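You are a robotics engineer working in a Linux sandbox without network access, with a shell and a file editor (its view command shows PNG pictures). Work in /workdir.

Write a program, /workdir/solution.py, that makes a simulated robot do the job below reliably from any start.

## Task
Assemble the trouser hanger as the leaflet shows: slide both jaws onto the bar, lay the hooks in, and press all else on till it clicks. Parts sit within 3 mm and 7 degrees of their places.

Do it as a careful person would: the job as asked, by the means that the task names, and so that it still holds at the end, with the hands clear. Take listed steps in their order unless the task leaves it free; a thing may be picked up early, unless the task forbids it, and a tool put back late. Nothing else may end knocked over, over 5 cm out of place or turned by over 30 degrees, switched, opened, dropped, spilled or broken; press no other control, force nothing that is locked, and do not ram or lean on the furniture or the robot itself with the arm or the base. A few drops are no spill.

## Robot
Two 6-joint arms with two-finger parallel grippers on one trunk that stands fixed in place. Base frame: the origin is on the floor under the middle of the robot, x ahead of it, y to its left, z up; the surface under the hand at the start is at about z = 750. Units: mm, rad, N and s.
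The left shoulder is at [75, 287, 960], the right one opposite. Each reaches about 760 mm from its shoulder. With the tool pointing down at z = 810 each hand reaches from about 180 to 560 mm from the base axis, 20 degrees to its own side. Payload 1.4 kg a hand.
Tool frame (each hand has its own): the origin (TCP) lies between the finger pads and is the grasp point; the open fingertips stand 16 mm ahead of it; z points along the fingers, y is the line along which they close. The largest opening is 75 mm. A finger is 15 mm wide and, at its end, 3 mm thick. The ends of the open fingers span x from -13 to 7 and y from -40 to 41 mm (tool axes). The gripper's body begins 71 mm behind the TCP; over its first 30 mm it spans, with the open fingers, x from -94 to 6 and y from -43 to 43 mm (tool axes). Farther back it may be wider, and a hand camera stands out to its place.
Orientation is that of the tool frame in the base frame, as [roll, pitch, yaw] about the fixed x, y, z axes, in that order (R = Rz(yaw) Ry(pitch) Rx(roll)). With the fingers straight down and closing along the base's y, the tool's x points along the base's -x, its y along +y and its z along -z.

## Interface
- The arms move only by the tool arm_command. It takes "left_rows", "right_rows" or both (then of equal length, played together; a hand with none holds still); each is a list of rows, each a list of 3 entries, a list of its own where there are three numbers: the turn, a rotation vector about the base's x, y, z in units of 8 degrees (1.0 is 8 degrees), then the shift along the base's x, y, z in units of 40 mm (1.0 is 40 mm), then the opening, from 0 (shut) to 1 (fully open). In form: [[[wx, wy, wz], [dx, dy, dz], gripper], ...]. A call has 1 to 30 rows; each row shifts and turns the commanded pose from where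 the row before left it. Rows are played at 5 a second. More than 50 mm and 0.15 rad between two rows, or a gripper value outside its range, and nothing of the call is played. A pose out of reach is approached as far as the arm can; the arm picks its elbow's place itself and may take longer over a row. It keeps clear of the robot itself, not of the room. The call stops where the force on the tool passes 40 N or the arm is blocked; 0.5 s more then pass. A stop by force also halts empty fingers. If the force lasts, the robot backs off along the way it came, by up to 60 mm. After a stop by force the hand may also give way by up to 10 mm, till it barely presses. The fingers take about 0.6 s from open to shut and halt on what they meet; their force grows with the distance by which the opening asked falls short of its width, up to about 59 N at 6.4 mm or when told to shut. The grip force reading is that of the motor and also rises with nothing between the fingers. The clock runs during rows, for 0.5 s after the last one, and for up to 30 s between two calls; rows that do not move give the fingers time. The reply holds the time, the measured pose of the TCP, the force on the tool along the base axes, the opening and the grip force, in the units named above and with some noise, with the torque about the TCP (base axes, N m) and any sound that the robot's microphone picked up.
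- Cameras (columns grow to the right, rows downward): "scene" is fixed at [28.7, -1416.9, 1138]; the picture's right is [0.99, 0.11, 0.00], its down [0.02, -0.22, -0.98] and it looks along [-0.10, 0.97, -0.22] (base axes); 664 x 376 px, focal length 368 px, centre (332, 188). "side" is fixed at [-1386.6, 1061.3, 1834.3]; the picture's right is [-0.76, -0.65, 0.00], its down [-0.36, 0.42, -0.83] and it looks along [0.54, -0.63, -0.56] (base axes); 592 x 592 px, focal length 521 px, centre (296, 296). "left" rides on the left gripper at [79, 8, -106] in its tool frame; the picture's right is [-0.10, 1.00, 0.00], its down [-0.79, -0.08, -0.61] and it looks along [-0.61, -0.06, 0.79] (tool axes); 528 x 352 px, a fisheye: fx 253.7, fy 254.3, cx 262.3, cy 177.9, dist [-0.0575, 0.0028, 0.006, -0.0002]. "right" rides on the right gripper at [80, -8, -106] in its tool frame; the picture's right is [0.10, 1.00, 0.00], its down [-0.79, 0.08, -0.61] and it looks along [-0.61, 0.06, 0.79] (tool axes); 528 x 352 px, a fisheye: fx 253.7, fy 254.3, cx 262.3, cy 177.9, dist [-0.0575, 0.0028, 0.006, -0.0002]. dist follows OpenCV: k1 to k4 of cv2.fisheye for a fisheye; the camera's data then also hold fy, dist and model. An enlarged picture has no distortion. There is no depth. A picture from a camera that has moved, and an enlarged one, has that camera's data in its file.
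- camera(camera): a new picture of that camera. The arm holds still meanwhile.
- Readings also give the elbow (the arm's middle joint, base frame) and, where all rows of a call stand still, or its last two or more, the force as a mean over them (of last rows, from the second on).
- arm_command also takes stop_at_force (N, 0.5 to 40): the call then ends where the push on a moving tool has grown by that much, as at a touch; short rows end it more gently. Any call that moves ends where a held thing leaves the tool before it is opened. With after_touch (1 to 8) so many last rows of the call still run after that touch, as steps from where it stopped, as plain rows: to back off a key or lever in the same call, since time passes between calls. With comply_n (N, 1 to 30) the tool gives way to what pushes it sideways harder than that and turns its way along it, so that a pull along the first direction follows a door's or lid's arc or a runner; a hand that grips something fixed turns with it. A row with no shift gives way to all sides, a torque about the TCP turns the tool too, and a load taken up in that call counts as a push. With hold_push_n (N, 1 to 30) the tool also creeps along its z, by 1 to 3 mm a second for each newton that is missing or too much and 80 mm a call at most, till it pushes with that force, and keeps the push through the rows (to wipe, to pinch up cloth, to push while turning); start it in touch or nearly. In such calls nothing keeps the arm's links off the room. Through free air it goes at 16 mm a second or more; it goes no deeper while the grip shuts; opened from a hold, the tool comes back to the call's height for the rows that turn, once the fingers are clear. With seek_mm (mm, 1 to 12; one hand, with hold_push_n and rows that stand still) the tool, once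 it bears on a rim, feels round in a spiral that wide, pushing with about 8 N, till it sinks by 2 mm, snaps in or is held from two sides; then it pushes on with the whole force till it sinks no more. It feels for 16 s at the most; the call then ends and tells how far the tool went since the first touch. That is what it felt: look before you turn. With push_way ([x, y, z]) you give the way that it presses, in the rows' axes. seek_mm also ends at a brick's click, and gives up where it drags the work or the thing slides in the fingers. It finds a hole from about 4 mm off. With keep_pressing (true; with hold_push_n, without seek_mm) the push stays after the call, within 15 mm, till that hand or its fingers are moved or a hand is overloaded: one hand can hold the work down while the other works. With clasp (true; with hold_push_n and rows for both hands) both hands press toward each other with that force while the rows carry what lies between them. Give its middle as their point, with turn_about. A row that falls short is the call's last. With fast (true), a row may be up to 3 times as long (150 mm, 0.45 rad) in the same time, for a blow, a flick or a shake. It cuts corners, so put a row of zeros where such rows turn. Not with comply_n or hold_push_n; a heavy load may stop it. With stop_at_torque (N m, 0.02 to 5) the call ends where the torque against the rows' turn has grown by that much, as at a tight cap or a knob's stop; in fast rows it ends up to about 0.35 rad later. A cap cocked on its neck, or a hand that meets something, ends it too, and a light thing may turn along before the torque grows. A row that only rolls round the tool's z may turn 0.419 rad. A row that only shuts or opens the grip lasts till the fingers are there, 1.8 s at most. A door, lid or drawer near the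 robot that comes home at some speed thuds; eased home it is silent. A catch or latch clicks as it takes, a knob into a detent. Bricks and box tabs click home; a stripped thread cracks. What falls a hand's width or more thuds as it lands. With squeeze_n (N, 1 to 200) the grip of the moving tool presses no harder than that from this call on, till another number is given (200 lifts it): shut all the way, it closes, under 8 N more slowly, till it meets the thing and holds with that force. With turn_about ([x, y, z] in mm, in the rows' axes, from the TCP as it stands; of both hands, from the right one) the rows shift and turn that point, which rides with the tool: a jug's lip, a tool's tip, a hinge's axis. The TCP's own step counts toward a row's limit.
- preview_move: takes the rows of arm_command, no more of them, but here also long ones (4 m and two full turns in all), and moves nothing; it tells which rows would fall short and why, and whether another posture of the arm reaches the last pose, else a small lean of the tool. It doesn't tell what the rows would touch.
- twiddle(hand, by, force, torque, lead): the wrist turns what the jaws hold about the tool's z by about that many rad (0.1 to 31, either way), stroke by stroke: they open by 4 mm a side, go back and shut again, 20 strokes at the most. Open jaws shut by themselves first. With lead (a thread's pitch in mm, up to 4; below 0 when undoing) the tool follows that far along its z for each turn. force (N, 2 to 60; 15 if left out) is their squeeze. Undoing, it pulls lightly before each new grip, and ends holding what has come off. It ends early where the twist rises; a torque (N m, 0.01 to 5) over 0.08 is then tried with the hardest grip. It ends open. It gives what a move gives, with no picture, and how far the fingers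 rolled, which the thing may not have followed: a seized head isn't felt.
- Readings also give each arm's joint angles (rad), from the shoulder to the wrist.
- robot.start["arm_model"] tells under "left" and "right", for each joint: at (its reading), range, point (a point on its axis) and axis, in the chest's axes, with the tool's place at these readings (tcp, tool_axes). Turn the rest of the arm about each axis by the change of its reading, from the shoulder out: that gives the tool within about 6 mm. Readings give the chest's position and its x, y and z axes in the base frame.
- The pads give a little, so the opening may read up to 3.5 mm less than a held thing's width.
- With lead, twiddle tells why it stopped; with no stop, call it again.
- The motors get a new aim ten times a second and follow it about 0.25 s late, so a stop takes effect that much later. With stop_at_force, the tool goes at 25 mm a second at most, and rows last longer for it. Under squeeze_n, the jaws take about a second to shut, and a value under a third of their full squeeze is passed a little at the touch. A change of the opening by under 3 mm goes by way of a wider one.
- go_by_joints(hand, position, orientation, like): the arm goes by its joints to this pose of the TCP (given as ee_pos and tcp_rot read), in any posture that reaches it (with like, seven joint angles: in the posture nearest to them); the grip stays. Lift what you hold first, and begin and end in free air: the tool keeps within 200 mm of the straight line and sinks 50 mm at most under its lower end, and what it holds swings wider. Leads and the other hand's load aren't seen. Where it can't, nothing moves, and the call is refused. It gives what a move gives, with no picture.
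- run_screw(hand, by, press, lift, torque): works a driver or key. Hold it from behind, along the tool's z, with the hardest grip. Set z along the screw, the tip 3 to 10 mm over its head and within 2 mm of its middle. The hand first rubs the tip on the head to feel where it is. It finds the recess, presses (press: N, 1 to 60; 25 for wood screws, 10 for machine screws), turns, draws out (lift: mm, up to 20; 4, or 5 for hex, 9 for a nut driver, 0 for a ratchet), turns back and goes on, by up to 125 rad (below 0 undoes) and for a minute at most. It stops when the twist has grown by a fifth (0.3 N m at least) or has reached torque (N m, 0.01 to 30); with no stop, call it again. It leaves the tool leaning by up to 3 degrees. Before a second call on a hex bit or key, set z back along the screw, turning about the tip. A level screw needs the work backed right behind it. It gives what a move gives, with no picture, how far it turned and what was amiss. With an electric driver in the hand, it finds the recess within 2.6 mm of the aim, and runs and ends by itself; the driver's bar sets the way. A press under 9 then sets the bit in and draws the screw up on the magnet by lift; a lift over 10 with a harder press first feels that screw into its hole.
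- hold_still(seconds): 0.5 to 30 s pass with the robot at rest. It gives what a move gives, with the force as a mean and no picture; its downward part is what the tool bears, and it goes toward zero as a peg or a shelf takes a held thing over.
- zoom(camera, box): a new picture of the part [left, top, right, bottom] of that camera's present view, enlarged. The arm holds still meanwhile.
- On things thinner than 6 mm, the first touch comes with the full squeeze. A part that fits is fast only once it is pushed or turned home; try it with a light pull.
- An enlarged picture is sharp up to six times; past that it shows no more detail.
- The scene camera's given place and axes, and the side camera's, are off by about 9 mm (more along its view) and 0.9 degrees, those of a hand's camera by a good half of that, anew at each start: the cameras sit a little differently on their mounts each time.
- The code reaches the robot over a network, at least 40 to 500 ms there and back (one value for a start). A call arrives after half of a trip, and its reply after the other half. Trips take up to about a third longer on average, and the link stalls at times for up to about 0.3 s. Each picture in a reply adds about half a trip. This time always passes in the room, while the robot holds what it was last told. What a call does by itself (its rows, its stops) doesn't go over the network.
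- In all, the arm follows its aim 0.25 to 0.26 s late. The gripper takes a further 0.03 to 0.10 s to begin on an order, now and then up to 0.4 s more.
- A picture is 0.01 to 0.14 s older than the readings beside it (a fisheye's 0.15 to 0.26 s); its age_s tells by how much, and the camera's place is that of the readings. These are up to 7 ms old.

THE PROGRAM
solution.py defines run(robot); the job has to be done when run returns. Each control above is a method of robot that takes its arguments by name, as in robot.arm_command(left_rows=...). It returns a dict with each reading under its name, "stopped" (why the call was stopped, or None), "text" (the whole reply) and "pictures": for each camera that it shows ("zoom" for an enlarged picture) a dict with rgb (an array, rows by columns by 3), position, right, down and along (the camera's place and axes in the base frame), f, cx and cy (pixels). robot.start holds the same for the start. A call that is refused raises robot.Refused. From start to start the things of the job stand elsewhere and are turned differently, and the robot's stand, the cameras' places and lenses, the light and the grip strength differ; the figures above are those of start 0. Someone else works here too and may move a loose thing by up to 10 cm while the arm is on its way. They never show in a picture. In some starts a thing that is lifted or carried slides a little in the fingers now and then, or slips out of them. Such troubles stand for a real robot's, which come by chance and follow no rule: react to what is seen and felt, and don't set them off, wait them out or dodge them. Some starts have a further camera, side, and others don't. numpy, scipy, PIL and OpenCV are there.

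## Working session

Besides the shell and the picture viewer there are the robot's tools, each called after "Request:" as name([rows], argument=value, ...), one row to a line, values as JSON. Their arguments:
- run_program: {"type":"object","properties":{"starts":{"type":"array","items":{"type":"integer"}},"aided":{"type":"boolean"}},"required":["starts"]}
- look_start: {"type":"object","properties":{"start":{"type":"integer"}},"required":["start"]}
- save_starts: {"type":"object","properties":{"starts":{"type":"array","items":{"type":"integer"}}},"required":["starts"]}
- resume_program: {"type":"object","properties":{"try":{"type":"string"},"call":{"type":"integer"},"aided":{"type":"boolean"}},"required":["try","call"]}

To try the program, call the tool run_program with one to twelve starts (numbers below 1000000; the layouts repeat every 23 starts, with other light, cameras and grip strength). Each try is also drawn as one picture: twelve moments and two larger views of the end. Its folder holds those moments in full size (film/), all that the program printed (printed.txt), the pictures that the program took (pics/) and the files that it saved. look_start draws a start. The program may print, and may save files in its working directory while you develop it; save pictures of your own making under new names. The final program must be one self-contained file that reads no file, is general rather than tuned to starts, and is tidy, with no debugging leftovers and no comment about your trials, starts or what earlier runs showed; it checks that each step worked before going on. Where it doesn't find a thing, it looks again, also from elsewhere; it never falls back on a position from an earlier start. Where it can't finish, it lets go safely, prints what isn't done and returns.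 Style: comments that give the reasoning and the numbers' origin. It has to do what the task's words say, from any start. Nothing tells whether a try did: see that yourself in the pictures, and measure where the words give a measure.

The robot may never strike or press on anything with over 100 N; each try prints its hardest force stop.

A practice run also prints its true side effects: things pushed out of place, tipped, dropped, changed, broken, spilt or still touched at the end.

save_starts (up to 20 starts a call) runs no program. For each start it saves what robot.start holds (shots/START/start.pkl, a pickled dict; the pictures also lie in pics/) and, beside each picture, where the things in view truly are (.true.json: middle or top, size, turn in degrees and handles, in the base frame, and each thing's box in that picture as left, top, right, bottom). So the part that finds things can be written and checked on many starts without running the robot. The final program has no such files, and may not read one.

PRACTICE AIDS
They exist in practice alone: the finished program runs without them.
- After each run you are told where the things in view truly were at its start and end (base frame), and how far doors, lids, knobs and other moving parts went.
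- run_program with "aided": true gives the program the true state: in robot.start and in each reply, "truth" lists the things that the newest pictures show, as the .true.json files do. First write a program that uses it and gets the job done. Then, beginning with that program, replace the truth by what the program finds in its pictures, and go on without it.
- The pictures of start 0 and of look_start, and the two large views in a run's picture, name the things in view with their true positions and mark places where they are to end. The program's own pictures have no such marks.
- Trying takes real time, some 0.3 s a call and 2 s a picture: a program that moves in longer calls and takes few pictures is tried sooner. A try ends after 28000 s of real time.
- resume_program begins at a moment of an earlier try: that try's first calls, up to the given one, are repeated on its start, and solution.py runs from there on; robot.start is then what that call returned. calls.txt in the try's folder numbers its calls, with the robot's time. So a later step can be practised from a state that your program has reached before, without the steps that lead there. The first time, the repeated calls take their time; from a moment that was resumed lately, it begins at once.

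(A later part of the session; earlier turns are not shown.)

Request:
run_program(starts=[35,36,37,38,39,41,42,70,71,72,75,77])

```text
start 35: the program ran to its end; ended at 1318 s after 1076 calls; force stops 0; side effects: none; picture: runs/031_start35/film.png
truly, at the start (base frame, mm): white hanger frame middle [399.0, -9.0, 759.0], turned -89.0 degrees; large grey hook middle [594.0, 203.0, 755.0], turned -14.0 degrees; small grey hook middle [301.0, 66.0, 756.0], turned -42.0 degrees; blue hanger jaw middle [404.0, 312.0, 761.0], turned -14.0 degrees; blue hanger jaw middle [356.0, -219.0, 761.0], turned 82.0 degrees; white neck cover middle [416.0, 443.0, 757.0], turned 116.0 degrees; red size button middle [552.0, 4.0, 755.0], turned 73.0 degrees; black grip pad middle [290.0, 182.0, 754.0], turned 28.0 degrees; white hanger lever middle [275.0, 326.0, 754.0], turned 163.0 degrees; wide steel spring middle [513.0, 40.0, 760.0], turned 175.0 degrees; grey end stop middle [236.0, 146.0, 757.0], turned 6.0 degrees; black grip pad middle [447.0, -456.0, 754.0], turned -111.0 degrees; white hanger lever middle [290.0, -31.0, 754.0], turned 86.0 degrees; wide steel spring middle [566.0, -141.0, 760.0], turned 75.0 degrees; grey end stop middle [509.0, -53.0, 757.0], turned -139.0 degrees; blue packet middle [325.0, 515.0, 758.0], turned -6.0 degrees
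truly, at the end (base frame, mm): white hanger frame middle [395.0, 63.0, 759.0], turned -92.0 degrees; large grey hook middle [448.0, 61.0, 755.0], turned -92.0 degrees; small grey hook middle [355.0, 64.0, 756.0], turned -91.0 degrees; blue hanger jaw middle [372.0, 181.0, 761.0], turned -91.0 degrees; blue hanger jaw middle [362.0, -55.0, 761.0], turned -91.0 degrees; white neck cover middle [410.0, 62.0, 759.0], turned 87.0 degrees; red size button middle [383.0, 63.0, 767.0], turned 41.0 degrees; black grip pad middle [336.0, 182.0, 757.0], turned 90.0 degrees; white hanger lever middle [372.0, 181.0, 765.0], turned -90.0 degrees; wide steel spring middle [364.0, 181.0, 761.0], turned 90.0 degrees; grey end stop middle [390.0, 218.0, 757.0], turned -93.0 degrees; black grip pad middle [326.0, -55.0, 757.0], turned -90.0 degrees; white hanger lever middle [362.0, -55.0, 765.0], turned -90.0 degrees; wide steel spring middle [354.0, -55.0, 761.0], turned 89.0 degrees; grey end stop middle [376.0, -92.0, 757.0], turned -92.0 degrees; blue packet middle [325.0, 515.0, 758.0], turned -6.0 degrees
truly, parts that move: brown mailer right inner wall turns from 90 (shut) to 0 (open) degrees: 0 at the start, 0 to 0 on the way, 0 at the end; brown mailer right wall top turns from 90 (shut) to 0 (open) degrees: 0 at the start, 0 to 0 on the way, 0 at the end
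OPEN: []
real 2051 cpu 76

start 36: the program ran to its end; ended at 1126 s after 914 calls; force stops 0; side effects: none; picture: runs/031_start36/film.png
truly, at the start (base frame, mm): white hanger frame middle [457.0, 40.0, 759.0], turned -90.0 degrees; large grey hook middle [603.0, 153.0, 755.0], turned 177.0 degrees; small grey hook middle [288.0, -45.0, 756.0], turned 153.0 degrees; blue hanger jaw middle [347.0, 98.0, 761.0], turned 84.0 degrees; blue hanger jaw middle [379.0, -72.0, 761.0], turned -176.0 degrees; white neck cover middle [449.0, 428.0, 757.0], turned -171.0 degrees; red size button middle [634.0, -77.0, 755.0], turned 149.0 degrees; black grip pad middle [438.0, 257.0, 754.0], turned -149.0 degrees; white hanger lever middle [333.0, 327.0, 754.0], turned -56.0 degrees; wide steel spring middle [566.0, 47.0, 760.0], turned 89.0 degrees; grey end stop middle [526.0, 270.0, 757.0], turned -63.0 degrees; black grip pad middle [312.0, -140.0, 754.0], turned 110.0 degrees; white hanger lever middle [358.0, -340.0, 754.0], turned 13.0 degrees; wide steel spring middle [508.0, -238.0, 760.0], turned -78.0 degrees; grey end stop middle [515.0, -293.0, 757.0], turned 172.0 degrees; teal dryer arm middle [375.0, -459.0, 758.0], turned 2.0 degrees
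truly, at the end (base frame, mm): white hanger frame middle [362.0, -74.0, 759.0], turned -91.0 degrees; large grey hook middle [416.0, -75.0, 755.0], turned -91.0 degrees; small grey hook middle [323.0, -73.0, 756.0], turned -91.0 degrees; blue hanger jaw middle [336.0, 45.0, 761.0], turned -92.0 degrees; blue hanger jaw middle [333.0, -192.0, 761.0], turned -91.0 degrees; white neck cover middle [378.0, -74.0, 759.0], turned 89.0 degrees; red size button middle [350.0, -74.0, 767.0], turned 62.0 degrees; black grip pad middle [438.0, 257.0, 754.0], turned -149.0 degrees; white hanger lever middle [333.0, 327.0, 754.0], turned -56.0 degrees; wide steel spring middle [566.0, 47.0, 760.0], turned 89.0 degrees; grey end stop middle [526.0, 270.0, 757.0], turned -63.0 degrees; black grip pad middle [312.0, -140.0, 754.0], turned 110.0 degrees; white hanger lever middle [324.0, -376.0, 754.0], turned -30.0 degrees; wide steel spring middle [508.0, -238.0, 760.0], turned -78.0 degrees; grey end stop middle [515.0, -293.0, 757.0], turned 172.0 degrees; teal dryer arm middle [375.0, -459.0, 758.0], turned 2.0 degrees
truly, parts that move: brown mailer right inner wall turns from 90 (shut) to 0 (open) degrees: 0 at the start, 0 to 0 on the way, 0 at the end; brown mailer right front ear turns from 90 (shut) to 0 (open) degrees: -0 at the start, -0 to -0 on the way, -0 at the end
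the fingers missed the frame
the fingers missed the frame
the fingers missed the small hook
the left arm was stopped: stopped in row 8 (left hand): the held thing left the tool; the commanded pose is now the measured one
the left arm was stopped: stopped in row 3 (left hand): the held thing left the tool; the commanded pose is now the measured one
the fingers missed the pad
the fingers missed the pad
the fingers missed the pad
the fingers missed the pad
the fingers missed the pad
the fingers missed the pad
the fingers missed the pad
the fingers missed the pad
the fingers missed the pad
the fingers missed the pad
OPEN: ['pad on the left', 'pad on the right', 'end stop on the left', 'end stop on the right', 'lever on the left', 'lever on the right', 'spring on the left', 'spring on the right']
real 1774 cpu 73

start 37: the program ran to its end; ended at 1127 s after 966 calls; force stops 0; side effects: none; picture: runs/031_start37/film.png
truly, at the start (base frame, mm): white hanger frame middle [447.0, 134.0, 759.0], turned 174.0 degrees; large grey hook middle [577.0, 281.0, 755.0], turned 44.0 degrees; small grey hook middle [567.0, -76.0, 756.0], turned 92.0 degrees; blue hanger jaw middle [315.0, 368.0, 761.0], turned 172.0 degrees; blue hanger jaw middle [452.0, -86.0, 761.0], turned -175.0 degrees; white neck cover middle [583.0, 457.0, 757.0], turned 90.0 degrees; red size button middle [339.0, -134.0, 755.0], turned -154.0 degrees; black grip pad middle [494.0, 332.0, 754.0], turned -83.0 degrees; white hanger lever middle [442.0, 440.0, 754.0], turned 24.0 degrees; wide steel spring middle [432.0, 214.0, 760.0], turned -19.0 degrees; grey end stop middle [381.0, 321.0, 757.0], turned -23.0 degrees; black grip pad middle [598.0, -179.0, 754.0], turned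 -41.0 degrees; white hanger lever middle [308.0, -246.0, 754.0], turned -93.0 degrees; wide steel spring middle [378.0, -62.0, 760.0], turned -75.0 degrees; grey end stop middle [255.0, 23.0, 757.0], turned 73.0 degrees; teal dryer arm middle [325.0, -409.0, 758.0], turned 2.0 degrees
truly, at the end (base frame, mm): white hanger frame middle [370.0, 73.0, 759.0], turned -100.0 degrees; large grey hook middle [422.0, 63.0, 755.0], turned -101.0 degrees; small grey hook middle [330.0, 80.0, 756.0], turned -100.0 degrees; blue hanger jaw middle [364.0, 194.0, 761.0], turned -98.0 degrees; blue hanger jaw middle [321.0, -38.0, 761.0], turned -102.0 degrees; white neck cover middle [385.0, 70.0, 759.0], turned 80.0 degrees; red size button middle [358.0, 75.0, 767.0], turned -165.0 degrees; white hanger lever middle [364.0, 194.0, 765.0], turned -98.0 degrees; wide steel spring middle [356.0, 195.0, 761.0], turned -98.0 degrees; grey end stop middle [386.0, 228.0, 757.0], turned -101.0 degrees; black grip pad middle [286.0, -31.0, 757.0], turned -102.0 degrees; white hanger lever middle [321.0, -38.0, 765.0], turned -103.0 degrees; wide steel spring middle [313.0, -37.0, 761.0], turned -103.0 degrees; grey end stop middle [330.0, -77.0, 757.0], turned 81.0 degrees; teal dryer arm middle [325.0, -473.0, 758.0], turned 180.0 degrees; teal dryer arm middle [325.0, -409.0, 758.0], turned 2.0 degrees
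the small hook has been moved
OPEN: []
real 1907 cpu 72

start 38: the program ran to its end; ended at 1658 s after 1168 calls; force stops 0; side effects: none; picture: runs/031_start38/film.png
truly, at the start (base frame, mm): white hanger frame middle [457.0, 90.0, 759.0], turned -90.0 degrees; large grey hook middle [573.0, 244.0, 755.0], turned 131.0 degrees; small grey hook middle [474.0, -152.0, 756.0], turned -84.0 degrees; blue hanger jaw middle [356.0, 370.0, 761.0], turned -123.0 degrees; blue hanger jaw middle [608.0, -35.0, 761.0], turned 2.0 degrees; white neck cover middle [328.0, 229.0, 757.0], turned -51.0 degrees; red size button middle [461.0, -273.0, 755.0], turned -123.0 degrees; black grip pad middle [359.0, 91.0, 754.0], turned 56.0 degrees; white hanger lever middle [503.0, 485.0, 754.0], turned 93.0 degrees; wide steel spring middle [515.0, 370.0, 760.0], turned 5.0 degrees; grey end stop middle [522.0, 152.0, 757.0], turned 154.0 degrees; black grip pad middle [588.0, 108.0, 754.0], turned 2.0 degrees; white hanger lever middle [663.0, -207.0, 754.0], turned -178.0 degrees; wide steel spring middle [334.0, 30.0, 760.0], turned 26.0 degrees; grey end stop middle [300.0, 87.0, 757.0], turned 95.0 degrees; teal dryer arm middle [375.0, -409.0, 758.0], turned 2.0 degrees
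truly, at the end (base frame, mm): white hanger frame middle [395.0, -67.0, 759.0], turned -99.0 degrees; large grey hook middle [448.0, -75.0, 755.0], turned -98.0 degrees; small grey hook middle [355.0, -61.0, 756.0], turned -98.0 degrees; blue hanger jaw middle [386.0, 54.0, 761.0], turned -97.0 degrees; blue hanger jaw middle [349.0, -179.0, 761.0], turned -99.0 degrees; white neck cover middle [410.0, -70.0, 759.0], turned -99.0 degrees; red size button middle [383.0, -65.0, 767.0], turned 116.0 degrees; black grip pad middle [314.0, -173.0, 757.0], turned 81.0 degrees; white hanger lever middle [386.0, 54.0, 765.0], turned -97.0 degrees; wide steel spring middle [378.0, 55.0, 761.0], turned 83.0 degrees; grey end stop middle [407.0, 88.0, 757.0], turned 80.0 degrees; black grip pad middle [350.0, 58.0, 757.0], turned -97.0 degrees; white hanger lever middle [349.0, -179.0, 765.0], turned -98.0 degrees; wide steel spring middle [341.0, -178.0, 761.0], turned -98.0 degrees; grey end stop middle [359.0, -219.0, 757.0], turned 81.0 degrees; teal dryer arm middle [375.0, -473.0, 758.0], turned 180.0 degrees
OPEN: []
real 2302 cpu 75

start 39: the program ran to its end; ended at 1081 s after 945 calls; force stops 0; side effects: none; picture: runs/031_start39/film.png
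truly, at the start (base frame, mm): white hanger frame middle [422.0, 86.0, 759.0], turned -92.0 degrees; large grey hook middle [537.0, 46.0, 755.0], turned -39.0 degrees; small grey hook middle [308.0, -191.0, 756.0], turned -52.0 degrees; blue hanger jaw middle [475.0, 326.0, 761.0], turned 2.0 degrees; blue hanger jaw middle [399.0, -339.0, 761.0], turned 108.0 degrees; white neck cover middle [251.0, 340.0, 757.0], turned -5.0 degrees; red size button middle [318.0, -87.0, 755.0], turned 104.0 degrees; black grip pad middle [263.0, 383.0, 754.0], turned -158.0 degrees; white hanger lever middle [325.0, 316.0, 754.0], turned -20.0 degrees; wide steel spring middle [475.0, 412.0, 760.0], turned -65.0 degrees; grey end stop middle [572.0, 500.0, 757.0], turned 136.0 degrees; black grip pad middle [573.0, -129.0, 754.0], turned 66.0 degrees; white hanger lever middle [493.0, -165.0, 754.0], turned 102.0 degrees; wide steel spring middle [413.0, -270.0, 760.0], turned 96.0 degrees; grey end stop middle [323.0, 118.0, 757.0], turned -29.0 degrees; teal dryer arm middle [325.0, -409.0, 758.0], turned 2.0 degrees
truly, at the end (base frame, mm): white hanger frame middle [427.0, 88.0, 759.0], turned -92.0 degrees; large grey hook middle [480.0, 86.0, 755.0], turned -92.0 degrees; small grey hook middle [387.0, 89.0, 756.0], turned -93.0 degrees; blue hanger jaw middle [403.0, 207.0, 761.0], turned -92.0 degrees; blue hanger jaw middle [396.0, -29.0, 761.0], turned -93.0 degrees; white neck cover middle [443.0, 87.0, 759.0], turned -92.0 degrees; red size button middle [415.0, 88.0, 767.0], turned 103.0 degrees; white hanger lever middle [403.0, 207.0, 765.0], turned -92.0 degrees; wide steel spring middle [395.0, 207.0, 761.0], turned -91.0 degrees; grey end stop middle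 [420.0, 243.0, 757.0], turned -90.0 degrees; black grip pad middle [360.0, -27.0, 757.0], turned 87.0 degrees; white hanger lever middle [396.0, -29.0, 765.0], turned -92.0 degrees; wide steel spring middle [388.0, -29.0, 761.0], turned 88.0 degrees; grey end stop middle [411.0, -67.0, 757.0], turned -91.0 degrees; teal dryer arm middle [325.0, -473.0, 758.0], turned 180.0 degrees; teal dryer arm middle [325.0, -409.0, 758.0], turned 2.0 degrees
the button has been moved
OPEN: []
real 1833 cpu 70

start 41: the program ran to its end; ended at 1665 s after 1213 calls; force stops 1, the hardest at 40 N; side effects: none; picture: runs/031_start41/film.png
truly, at the start (base frame, mm): white hanger frame middle [454.0, -114.0, 759.0], turned -87.0 degrees; large grey hook middle [581.0, 53.0, 755.0], turned -60.0 degrees; small grey hook middle [331.0, -244.0, 756.0], turned 170.0 degrees; blue hanger jaw middle [593.0, 214.0, 761.0], turned -133.0 degrees; blue hanger jaw middle [468.0, -523.0, 761.0], turned -153.0 degrees; white neck cover middle [386.0, 97.0, 757.0], turned -29.0 degrees; red size button middle [607.0, -233.0, 755.0], turned -44.0 degrees; black grip pad middle [362.0, 29.0, 754.0], turned 14.0 degrees; white hanger lever middle [317.0, -34.0, 754.0], turned -94.0 degrees; wide steel spring middle [614.0, -135.0, 760.0], turned 149.0 degrees; grey end stop middle [461.0, 84.0, 757.0], turned 160.0 degrees; black grip pad middle [558.0, -521.0, 754.0], turned -67.0 degrees; white hanger lever middle [354.0, -498.0, 754.0], turned 114.0 degrees; wide steel spring middle [273.0, -308.0, 760.0], turned -93.0 degrees; grey end stop middle [348.0, -313.0, 757.0], turned -84.0 degrees; blue packet middle [375.0, 415.0, 758.0], turned -6.0 degrees
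truly, at the end (base frame, mm): white hanger frame middle [363.0, 60.0, 759.0], turned -92.0 degrees; large grey hook middle [416.0, 58.0, 755.0], turned -93.0 degrees; small grey hook middle [323.0, 62.0, 756.0], turned -93.0 degrees; blue hanger jaw middle [339.0, 179.0, 761.0], turned -91.0 degrees; blue hanger jaw middle [331.0, -57.0, 761.0], turned -93.0 degrees; white neck cover middle [378.0, 59.0, 759.0], turned 88.0 degrees; red size button middle [351.0, 60.0, 767.0], turned -37.0 degrees; black grip pad middle [303.0, 180.0, 757.0], turned 90.0 degrees; white hanger lever middle [339.0, 179.0, 765.0], turned -91.0 degrees; wide steel spring middle [331.0, 180.0, 761.0], turned 89.0 degrees; grey end stop middle [356.0, 215.0, 757.0], turned 87.0 degrees; black grip pad middle [295.0, -55.0, 757.0], turned -93.0 degrees; white hanger lever middle [331.0, -57.0, 765.0], turned -93.0 degrees; wide steel spring middle [323.0, -56.0, 761.0], turned -93.0 degrees; grey end stop middle [346.0, -94.0, 757.0], turned 86.0 degrees; blue packet middle [375.0, 415.0, 758.0], turned -6.0 degrees
truly, parts that move: brown mailer right front ear turns from 90 (shut) to 0 (open) degrees: -0 at the start, -0 to -0 on the way, -0 at the end; brown mailer right inner wall turns from 90 (shut) to 0 (open) degrees: 0 at the start, 0 to 0 on the way, 0 at the end
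the fingers missed the button
the right arm was stopped: stopped in row 2 (right hand): the force on the tool passed its limit at 40 N (the readings are from after the stop); the commanded pose is now the measured one
the fingers missed the button
OPEN: []
real 2314 cpu 89

start 42: the program ran to its end; ended at 1814 s after 1597 calls; force stops 0; side effects: none; picture: runs/031_start42/film.png
truly, at the start (base frame, mm): white hanger frame middle [529.0, 102.0, 759.0], turned -86.0 degrees; large grey hook middle [395.0, 242.0, 755.0], turned -21.0 degrees; small grey hook middle [667.0, 26.0, 756.0], turned 88.0 degrees; blue hanger jaw middle [398.0, 31.0, 761.0], turned 164.0 degrees; blue hanger jaw middle [508.0, -141.0, 761.0], turned 179.0 degrees; white neck cover middle [686.0, 127.0, 757.0], turned 110.0 degrees; red size button middle [436.0, -147.0, 755.0], turned 56.0 degrees; black grip pad middle [678.0, 234.0, 754.0], turned 177.0 degrees; white hanger lever middle [686.0, 322.0, 754.0], turned -120.0 degrees; wide steel spring middle [561.0, 514.0, 760.0], turned 162.0 degrees; grey end stop middle [405.0, 114.0, 757.0], turned -176.0 degrees; black grip pad middle [328.0, -206.0, 754.0], turned -32.0 degrees; white hanger lever middle [548.0, -249.0, 754.0], turned 47.0 degrees; wide steel spring middle [448.0, -349.0, 760.0], turned -67.0 degrees; grey end stop middle [508.0, -337.0, 757.0], turned 65.0 degrees; teal dryer arm middle [425.0, -459.0, 758.0], turned 2.0 degrees
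truly, at the end (base frame, mm): white hanger frame middle [428.0, -92.0, 759.0], turned -92.0 degrees; large grey hook middle [480.0, -94.0, 755.0], turned -92.0 degrees; small grey hook middle [387.0, -90.0, 756.0], turned -92.0 degrees; blue hanger jaw middle [404.0, 27.0, 761.0], turned -92.0 degrees; blue hanger jaw middle [395.0, -210.0, 761.0], turned -92.0 degrees; white neck cover middle [443.0, -92.0, 759.0], turned -92.0 degrees; red size button middle [416.0, -91.0, 767.0], turned 158.0 degrees; white hanger lever middle [404.0, 27.0, 765.0], turned -92.0 degrees; wide steel spring middle [396.0, 27.0, 761.0], turned 88.0 degrees; grey end stop middle [422.0, 64.0, 757.0], turned 86.0 degrees; black grip pad middle [359.0, -208.0, 757.0], turned -91.0 degrees; white hanger lever middle [395.0, -210.0, 765.0], turned -92.0 degrees; wide steel spring middle [387.0, -209.0, 761.0], turned -93.0 degrees; grey end stop middle [410.0, -246.0, 757.0], turned 89.0 degrees; teal dryer arm middle [425.0, -459.0, 758.0], turned 2.0 degrees; teal dryer arm middle [425.0, -523.0, 758.0], turned 180.0 degrees
truly, parts that move: brown mailer right inner wall turns from 90 (shut) to 0 (open) degrees: 0 at the start, 0 to 0 on the way, 0 at the end; brown mailer right front ear turns from 90 (shut) to 0 (open) degrees: -0 at the start, -0 to -0 on the way, -0 at the end
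the end stop has been moved
the large hook has slipped
the jaw on the left is not on the bar
the jaw on the left is not on the bar
OPEN: []
real 2732 cpu 95

start 70: the program ran to its end; ended at 1677 s after 1390 calls; force stops 0; side effects: none; picture: runs/031_start70/film.png
truly, at the start (base frame, mm): white hanger frame middle [507.0, -60.0, 759.0], turned -90.0 degrees; large grey hook middle [615.0, 114.0, 755.0], turned 91.0 degrees; small grey hook middle [375.0, -466.0, 756.0], turned -21.0 degrees; blue hanger jaw middle [418.0, 231.0, 761.0], turned 158.0 degrees; blue hanger jaw middle [367.0, -110.0, 761.0], turned 140.0 degrees; white neck cover middle [727.0, 243.0, 757.0], turned -141.0 degrees; red size button middle [441.0, -98.0, 755.0], turned -138.0 degrees; black grip pad middle [497.0, 283.0, 754.0], turned 135.0 degrees; white hanger lever middle [387.0, 55.0, 754.0], turned 171.0 degrees; wide steel spring middle [544.0, 214.0, 760.0], turned -141.0 degrees; grey end stop middle [393.0, -225.0, 757.0], turned -108.0 degrees; black grip pad middle [686.0, -275.0, 754.0], turned 75.0 degrees; white hanger lever middle [598.0, -414.0, 754.0], turned -157.0 degrees; wide steel spring middle [673.0, -171.0, 760.0], turned -130.0 degrees; grey end stop middle [634.0, -107.0, 757.0], turned 58.0 degrees; teal dryer arm middle [425.0, -559.0, 758.0], turned 2.0 degrees
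truly, at the end (base frame, mm): white hanger frame middle [404.0, 34.0, 759.0], turned -90.0 degrees; large grey hook middle [458.0, 34.0, 755.0], turned -91.0 degrees; small grey hook middle [364.0, 34.0, 756.0], turned -90.0 degrees; blue hanger jaw middle [377.0, 152.0, 761.0], turned -90.0 degrees; blue hanger jaw middle [376.0, -84.0, 761.0], turned -88.0 degrees; white neck cover middle [420.0, 34.0, 759.0], turned -90.0 degrees; red size button middle [392.0, 34.0, 767.0], turned -137.0 degrees; black grip pad middle [341.0, 152.0, 757.0], turned 91.0 degrees; white hanger lever middle [377.0, 152.0, 765.0], turned -90.0 degrees; wide steel spring middle [369.0, 152.0, 761.0], turned -90.0 degrees; grey end stop middle [391.0, -121.0, 757.0], turned -90.0 degrees; black grip pad middle [340.0, -85.0, 757.0], turned 92.0 degrees; white hanger lever middle [376.0, -84.0, 765.0], turned -89.0 degrees; wide steel spring middle [368.0, -84.0, 761.0], turned -87.0 degrees; grey end stop middle [393.0, 189.0, 757.0], turned -90.0 degrees; blue packet middle [425.0, 465.0, 758.0], turned -6.0 degrees
the fingers did not get round the end stop
OPEN: []
real 2478 cpu 88

start 71: the program ran to its end; ended at 1453 s after 1098 calls; force stops 0; side effects: none; picture: runs/031_start71/film.png
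truly, at the start (base frame, mm): white hanger frame middle [407.0, -60.0, 759.0], turned -90.0 degrees; large grey hook middle [559.0, 40.0, 755.0], turned 69.0 degrees; small grey hook middle [275.0, -199.0, 756.0], turned -6.0 degrees; blue hanger jaw middle [436.0, 174.0, 761.0], turned 47.0 degrees; blue hanger jaw middle [433.0, -432.0, 761.0], turned 116.0 degrees; white neck cover middle [292.0, 101.0, 757.0], turned 62.0 degrees; red size button middle [495.0, -180.0, 755.0], turned -161.0 degrees; black grip pad middle [288.0, 251.0, 754.0], turned 130.0 degrees; white hanger lever middle [343.0, 345.0, 754.0], turned 105.0 degrees; wide steel spring middle [563.0, 205.0, 760.0], turned -123.0 degrees; grey end stop middle [342.0, -71.0, 757.0], turned -106.0 degrees; black grip pad middle [341.0, -23.0, 754.0], turned 96.0 degrees; white hanger lever middle [549.0, -89.0, 754.0], turned -178.0 degrees; wide steel spring middle [477.0, -342.0, 760.0], turned -27.0 degrees; grey end stop middle [233.0, 77.0, 757.0], turned 131.0 degrees; teal dryer arm middle [325.0, -559.0, 758.0], turned 2.0 degrees
truly, at the end (base frame, mm): white hanger frame middle [411.0, -59.0, 759.0], turned -92.0 degrees; large grey hook middle [464.0, -60.0, 755.0], turned -91.0 degrees; small grey hook middle [371.0, -58.0, 756.0], turned -91.0 degrees; blue hanger jaw middle [387.0, 60.0, 761.0], turned -91.0 degrees; blue hanger jaw middle [378.0, -177.0, 761.0], turned -92.0 degrees; white neck cover middle [426.0, -59.0, 759.0], turned -92.0 degrees; red size button middle [399.0, -58.0, 767.0], turned -139.0 degrees; black grip pad middle [351.0, 61.0, 757.0], turned 90.0 degrees; white hanger lever middle [387.0, 60.0, 765.0], turned -91.0 degrees; wide steel spring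 middle [379.0, 61.0, 761.0], turned -91.0 degrees; grey end stop middle [393.0, -213.0, 757.0], turned -92.0 degrees; black grip pad middle [342.0, -176.0, 757.0], turned 89.0 degrees; white hanger lever middle [378.0, -177.0, 765.0], turned -92.0 degrees; wide steel spring middle [370.0, -176.0, 761.0], turned -91.0 degrees; grey end stop middle [405.0, 97.0, 757.0], turned 88.0 degrees; blue packet middle [325.0, 465.0, 758.0], turned -6.0 degrees
the neck cover has been moved
OPEN: []
real 2249 cpu 81

start 72: the program ran to its end; ended at 1368 s after 1223 calls; force stops 0; side effects: none; picture: runs/031_start72/film.png
truly, at the start (base frame, mm): white hanger frame middle [461.0, -73.0, 759.0], turned -96.0 degrees; large grey hook middle [597.0, -232.0, 755.0], turned -175.0 degrees; small grey hook middle [331.0, -376.0, 756.0], turned -161.0 degrees; blue hanger jaw middle [313.0, 29.0, 761.0], turned -45.0 degrees; blue hanger jaw middle [515.0, -482.0, 761.0], turned 82.0 degrees; white neck cover middle [510.0, 192.0, 757.0], turned 130.0 degrees; red size button middle [576.0, -357.0, 755.0], turned 93.0 degrees; black grip pad middle [343.0, 197.0, 754.0], turned 79.0 degrees; white hanger lever middle [337.0, 352.0, 754.0], turned -48.0 degrees; wide steel spring middle [623.0, 17.0, 760.0], turned -178.0 degrees; grey end stop middle [630.0, 239.0, 757.0], turned 7.0 degrees; black grip pad middle [573.0, 21.0, 754.0], turned -10.0 degrees; white hanger lever middle [343.0, -155.0, 754.0], turned 104.0 degrees; wide steel spring middle [560.0, -45.0, 760.0], turned 8.0 degrees; teal dryer arm middle [375.0, -559.0, 758.0], turned 2.0 degrees; teal dryer arm middle [535.0, -559.0, 758.0], turned 178.0 degrees
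truly, at the end (base frame, mm): white hanger frame middle [393.0, 58.0, 759.0], turned -87.0 degrees; large grey hook middle [446.0, 60.0, 755.0], turned -88.0 degrees; small grey hook middle [353.0, 56.0, 756.0], turned -89.0 degrees; blue hanger jaw middle [359.0, 174.0, 761.0], turned -89.0 degrees; blue hanger jaw middle [372.0, -62.0, 761.0], turned -89.0 degrees; white neck cover middle [409.0, 59.0, 759.0], turned 94.0 degrees; red size button middle [381.0, 57.0, 767.0], turned -9.0 degrees; white hanger lever middle [359.0, 174.0, 765.0], turned -89.0 degrees; wide steel spring middle [351.0, 174.0, 761.0], turned 90.0 degrees; grey end stop middle [373.0, 212.0, 757.0], turned -87.0 degrees; black grip pad middle [336.0, -63.0, 757.0], turned -89.0 degrees; white hanger lever middle [372.0, -62.0, 765.0], turned -88.0 degrees; wide steel spring middle [364.0, -62.0, 761.0], turned 91.0 degrees; grey end stop middle [390.0, -98.0, 757.0], turned -85.0 degrees; blue packet middle [375.0, 465.0, 758.0], turned -6.0 degrees; teal dryer arm middle [375.0, -559.0, 758.0], turned 2.0 degrees
truly, parts that move: brown mailer right front ear turns from 90 (shut) to 0 (open) degrees: -0 at the start, -0 to -0 on the way, -0 at the end; brown mailer right inner wall turns from 90 (shut) to 0 (open) degrees: 0 at the start, 0 to 0 on the way, 0 at the end; brown mailer right wall top turns from 90 (shut) to 0 (open) degrees: 0 at the start, 0 to 0 on the way, 0 at the end; brown mailer right outer wall turns from 90 (shut) to 0 (open) degrees: 0 at the start, 0 to 0 on the way, 0 at the end
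the jaw has been moved
OPEN: []
real 2208 cpu 87

start 75: the program ran to its end; ended at 1324 s after 1191 calls; force stops 0; side effects: none; picture: runs/031_start75/film.png
truly, at the start (base frame, mm): white hanger frame middle [468.0, -112.0, 759.0], turned 93.0 degrees; large grey hook middle [567.0, 133.0, 755.0], turned -73.0 degrees; small grey hook middle [317.0, -43.0, 756.0], turned 175.0 degrees; blue hanger jaw middle [354.0, 427.0, 761.0], turned -174.0 degrees; blue hanger jaw middle [363.0, -406.0, 761.0], turned 112.0 degrees; white neck cover middle [388.0, 26.0, 757.0], turned 137.0 degrees; red size button middle [615.0, -274.0, 755.0], turned 110.0 degrees; black grip pad middle [335.0, 44.0, 754.0], turned 82.0 degrees; white hanger lever middle [542.0, 254.0, 754.0], turned 157.0 degrees; wide steel spring middle [616.0, 356.0, 760.0], turned -15.0 degrees; grey end stop middle [400.0, -154.0, 757.0], turned -42.0 degrees; black grip pad middle [575.0, -76.0, 754.0], turned -70.0 degrees; white hanger lever middle [576.0, -195.0, 754.0], turned 64.0 degrees; wide steel spring middle [396.0, -73.0, 760.0], turned -149.0 degrees; grey end stop middle [433.0, -333.0, 757.0], turned -138.0 degrees; teal dryer arm middle [375.0, -509.0, 758.0], turned 2.0 degrees
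truly, at the end (base frame, mm): white hanger frame middle [401.0, 72.0, 759.0], turned -87.0 degrees; large grey hook middle [454.0, 75.0, 755.0], turned -86.0 degrees; small grey hook middle [361.0, 70.0, 756.0], turned -88.0 degrees; blue hanger jaw middle [366.0, 189.0, 761.0], turned -87.0 degrees; blue hanger jaw middle [380.0, -47.0, 761.0], turned -87.0 degrees; white neck cover middle [417.0, 73.0, 759.0], turned 93.0 degrees; red size button middle [389.0, 71.0, 767.0], turned 140.0 degrees; black grip pad middle [330.0, 187.0, 757.0], turned 93.0 degrees; white hanger lever middle [366.0, 189.0, 765.0], turned -87.0 degrees; wide steel spring middle [358.0, 188.0, 761.0], turned -87.0 degrees; grey end stop middle [381.0, 226.0, 757.0], turned 93.0 degrees; black grip pad middle [344.0, -49.0, 757.0], turned -87.0 degrees; white hanger lever middle [380.0, -47.0, 765.0], turned -87.0 degrees; wide steel spring middle [372.0, -47.0, 761.0], turned 93.0 degrees; grey end stop middle [398.0, -83.0, 757.0], turned -84.0 degrees; teal dryer arm middle [375.0, -509.0, 758.0], turned 2.0 degrees
the end stop on the left is not ready to be pressed
OPEN: []
real 2129 cpu 88

start 77: the program ran to its end; ended at 1424 s after 1198 calls; force stops 0; side effects: none; picture: runs/031_start77/film.png
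truly, at the start (base frame, mm): white hanger frame middle [457.0, -60.0, 759.0], turned -90.0 degrees; large grey hook middle [612.0, 39.0, 755.0], turned 87.0 degrees; small grey hook middle [629.0, -69.0, 756.0], turned 90.0 degrees; blue hanger jaw middle [484.0, 223.0, 761.0], turned -158.0 degrees; blue hanger jaw middle [340.0, -277.0, 761.0], turned 148.0 degrees; white neck cover middle [376.0, 293.0, 757.0], turned 35.0 degrees; red size button middle [536.0, -96.0, 755.0], turned -100.0 degrees; black grip pad middle [312.0, -59.0, 754.0], turned 136.0 degrees; white hanger lever middle [363.0, 53.0, 754.0], turned -161.0 degrees; wide steel spring middle [594.0, 186.0, 760.0], turned 80.0 degrees; grey end stop middle [496.0, 138.0, 757.0], turned 164.0 degrees; black grip pad middle [563.0, -56.0, 754.0], turned 164.0 degrees; white hanger lever middle [551.0, -245.0, 754.0], turned 3.0 degrees; wide steel spring middle [633.0, -266.0, 760.0], turned 159.0 degrees; grey end stop middle [547.0, -150.0, 757.0], turned 69.0 degrees; blue packet middle [375.0, 465.0, 758.0], turned -6.0 degrees
truly, at the end (base frame, mm): white hanger frame middle [388.0, 80.0, 759.0], turned -86.0 degrees; large grey hook middle [441.0, 84.0, 755.0], turned -87.0 degrees; small grey hook middle [348.0, 77.0, 756.0], turned -86.0 degrees; blue hanger jaw middle [351.0, 196.0, 761.0], turned -85.0 degrees; blue hanger jaw middle [369.0, -40.0, 761.0], turned -87.0 degrees; white neck cover middle [404.0, 81.0, 759.0], turned 95.0 degrees; red size button middle [376.0, 79.0, 767.0], turned -74.0 degrees; white hanger lever middle [351.0, 196.0, 765.0], turned -85.0 degrees; wide steel spring middle [343.0, 196.0, 761.0], turned 95.0 degrees; grey end stop middle [365.0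, 234.0, 757.0], turned 93.0 degrees; black grip pad middle [333.0, -42.0, 757.0], turned 92.0 degrees; white hanger lever middle [369.0, -40.0, 765.0], turned -87.0 degrees; wide steel spring middle [361.0, -40.0, 761.0], turned -87.0 degrees; grey end stop middle [387.0, -75.0, 757.0], turned 95.0 degrees; blue packet middle [375.0, 465.0, 758.0], turned -6.0 degrees; teal dryer arm middle [375.0, -559.0, 758.0], turned 2.0 degrees
truly, parts that move: brown mailer right front ear turns from 90 (shut) to 0 (open) degrees: -0 at the start, -0 to -0 on the way, -0 at the end; brown mailer right inner wall turns from 90 (shut) to 0 (open) degrees: 0 at the start, 0 to 0 on the way, 0 at the end
the frame is no longer where it was
OPEN: []
real 2165 cpu 83
```

```bash
cd /workdir; ls runs | tail -15; grep -c . /tmp/mc1.txt; grep FAIL /tmp/mc1.txt | head; tail -5 /tmp/mc1.txt; wc -l src/*.py; pgrep -af mc.py
```

```text
030_start21
030_start22
030_start69
031_start35
031_start36
031_start37
031_start38
031_start39
031_start41
031_start42
031_start70
031_start71
031_start72
031_start75
031_start77
1
12:21/9s 13:22/8s 14:20/11s 15:24/8s 16:19/8s 17:24/9s 18:24/9s 19:29/9s 20:26/6s 21:25/7s 22:27/10s 46:28/10s 47:25/6s 48:21/9s 49:26/11s 50:23/4s 51:27/8s 52:26/12s 53:26/9s 54:24/9s 55:21/7s 56:21/12s 57:24/12s 12:21/13s 13:22/12s 14:20/20s 15:25/14s 16:22/13s 17:23/14s 18:25/13s 19:29/13s 20:23/7s 21:23/10s 22:28/12s 46:27/19s 47:26/7s 48:22/13s 49:26/19s 50:21/6s 51:31/20s 52:23/28s 53:26/23s 54:22/28s 55:20/9s 56:20/13s 57:22/11s 12:21/9s 13:22/8s 14:19/11s 15:24/8s 16:20/8s 17:24/9s 18:26/9s 19:30/8s 20:24/5s 21:23/7s 22:32/10s 46:26/10s 47:25/6s 48:21/9s 49:26/10s 50:21/4s 51:28/9s 52:24/12s 53:24/8s 54:22/9s 55:20/5s 56:21/10s 57:22/9s 12:22/9s 13:22/8s 14:24/12s 15:26/9s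 16:19/8s 17:25/10s 18:28/10s 19:31/9s 20:26/6s 21:27/7s 22:31/10s 46:27/9s 47:28/6s 48:23/8s 49:26/9s 50:24/4s 51:27/8s 52:23/12s 53:25/9s 54:21/9s 55:21/6s 56:20/10s 57:24/10s 12:20/10s 13:26/10s 14:20/13s 15:26/11s 16:20/10s 17:23/11s 18:27/13s 19:31/10s 20:24/6s 21:24/7s 22:28/10s 46:26/10s 47:26/7s 48:24/9s 49:26/10s 50:21/4s 51:29/8s 52:25/13s 53:26/8s 54:25/10s 55:21/6s 56:22/10s 57:22/10s 12:20/9s 13:22/8s 14:19/11s 15:26/9s 16:20/8s 17:23/10s 18:24/10s 19:30/9s 20:24/6s 21:23/7s 22:32/11s 46:27/11s 47:26/7s 48:22/9s 49:25/10s 50:22/4s 51:28/8s 52:25/13s 53:26/8s 54:22/10s 55:20/6s 56:23/11s 57:23/10s 12:21/9s 13:23/9s 14:23/12s 15:24/8s 16:18/8s 17:23/10s 18:24/9s 19:31/9s 20:27/6s 21:24/7s 22:29/10s 46:26/10s 47:28/6s 48:22/8s 49:25/10s 50:23/4s 51:29/8s 52:23/11s 53:25/8s 54:26/9s 55:21/5s 56:23/9s 57:23/10s 12:21/9s 13:22/8s 14:19/11s 15:25/9s 16:20/8s 17:24/10s 18:25/10s 19:29/8s 20:28/6s 21:23/7s 22:28/10s 46:27/9s 47:26/7s 48:22/9s 49:26/9s 50:21/4s 51:27/8s 52:24/12s 53:26/8s 54:22/9s 55:23/6s 56:19/11s 57:22/10s 12:22/9s 13:22/9s 14:20/12s 15:23/9s 16:22/9s 17:24/10s 18:26/10s 19:31/9s 20:27/6s 21:25/8s 22:29/11s 46:27/10s 47:25/6s 48:22/8s 49:25/9s 50:21/4s 51:29/8s 52:26/11s 53:25/8s 54:23/9s 55:22/5s 56:22/10s 57:22/9s 12:21/8s 13:21/8s 14:20/11s 15:23/8s 16:18/8s 17:25/9s 18:26/10s 19:28/8s 20:25/5s 21:25/7s 22:28/9s 46:29/14s [no way to move the frame] 47:26/6s 48:23/8s 49:25/8s 50:21/4s 51:28/8s 52:23/11s 53:27/8s 54:25/9s 55:21/5s 56:23/9s 57:23/9s     17 src/00_head.py
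    63 src/10_geometry.py
   201 src/20_shapes.py
    59 src/25_kinds.py
   321 src/30_vision.py
   380 src/40_arm.py
   258 src/50_bench.py
    44 src/55_leaflet.py
   282 src/60_plan.py
   208 src/70_handling.py
   339 src/75_fitting.py
   261 src/80_job.py
  2433 total
```

```bash
cd /workdir; cat dev/lg; ls runs/031_start36 runs/031_start36/* | head -60; cat runs/031_start36/printed.txt | head -40
```

```text
#!/bin/bash
grep "^\[[0-9]* p" /workdir/runs/$1/log.txt | grep -v "CHECKPOINT\|==== \|set_aside\|   part " | sed 's/hold([^)]*) //; s/ [0-9]*s\]/]/; s/  */ /g; s/\[ /[/g' | cut -c1-130 | awk -F'[][ ]' -v a=${2:-0} -v b=${3:-99999} '$2>=a && $2<=b'
runs/031_start36/calls.txt
runs/031_start36/ck_1010.2.pkl
runs/031_start36/ck_1014.4.pkl
runs/031_start36/ck_1038.8.pkl
runs/031_start36/ck_1042.3.pkl
runs/031_start36/ck_1058.3.pkl
runs/031_start36/ck_1062.4.pkl
runs/031_start36/ck_1078.6.pkl
runs/031_start36/ck_1082.2.pkl
runs/031_start36/ck_1098.3.pkl
runs/031_start36/ck_1102.1.pkl
runs/031_start36/ck_1116.9.pkl
runs/031_start36/ck_114.0.pkl
runs/031_start36/ck_158.7.pkl
runs/031_start36/ck_201.5.pkl
runs/031_start36/ck_223.8.pkl
runs/031_start36/ck_239.6.pkl
runs/031_start36/ck_287.7.pkl
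runs/031_start36/ck_316.2.pkl
runs/031_start36/ck_330.6.pkl
runs/031_start36/ck_359.9.pkl
runs/031_start36/ck_375.4.pkl
runs/031_start36/ck_408.3.pkl
runs/031_start36/ck_425.1.pkl
runs/031_start36/ck_456.5.pkl
runs/031_start36/ck_519.5.pkl
runs/031_start36/ck_571.3.pkl
runs/031_start36/ck_632.2.pkl
runs/031_start36/ck_663.9.pkl
runs/031_start36/ck_704.0.pkl
runs/031_start36/ck_757.0.pkl
runs/031_start36/ck_809.4.pkl
runs/031_start36/ck_846.0.pkl
runs/031_start36/ck_899.7.pkl
runs/031_start36/ck_921.8.pkl
runs/031_start36/ck_926.0.pkl
runs/031_start36/ck_945.8.pkl
runs/031_start36/ck_949.8.pkl
runs/031_start36/ck_964.9.pkl
runs/031_start36/ck_969.0.pkl
runs/031_start36/ck_990.4.pkl
runs/031_start36/ck_994.3.pkl
runs/031_start36/data.pkl
runs/031_start36/film.png
runs/031_start36/log.txt
runs/031_start36/printed.txt
runs/031_start36/solution.py

runs/031_start36:
calls.txt
ck_1010.2.pkl
ck_1014.4.pkl
ck_1038.8.pkl
ck_1042.3.pkl
ck_1058.3.pkl
ck_1062.4.pkl
ck_1078.6.pkl
ck_1082.2.pkl
ck_1098.3.pkl
ck_1102.1.pkl
the fingers missed the frame
the fingers missed the frame
the fingers missed the small hook
the left arm was stopped: stopped in row 8 (left hand): the held thing left the tool; the commanded pose is now the measured one
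the left arm was stopped: stopped in row 3 (left hand): the held thing left the tool; the commanded pose is now the measured one
the fingers missed the pad
the fingers missed the pad
the fingers missed the pad
the fingers missed the pad
the fingers missed the pad
the fingers missed the pad
the fingers missed the pad
the fingers missed the pad
the fingers missed the pad
the fingers missed the pad
OPEN: ['pad on the left', 'pad on the right', 'end stop on the left', 'end stop on the right', 'lever on the left', 'lever on the right', 'spring on the left', 'spring on the right']
real 1774 cpu 73
```

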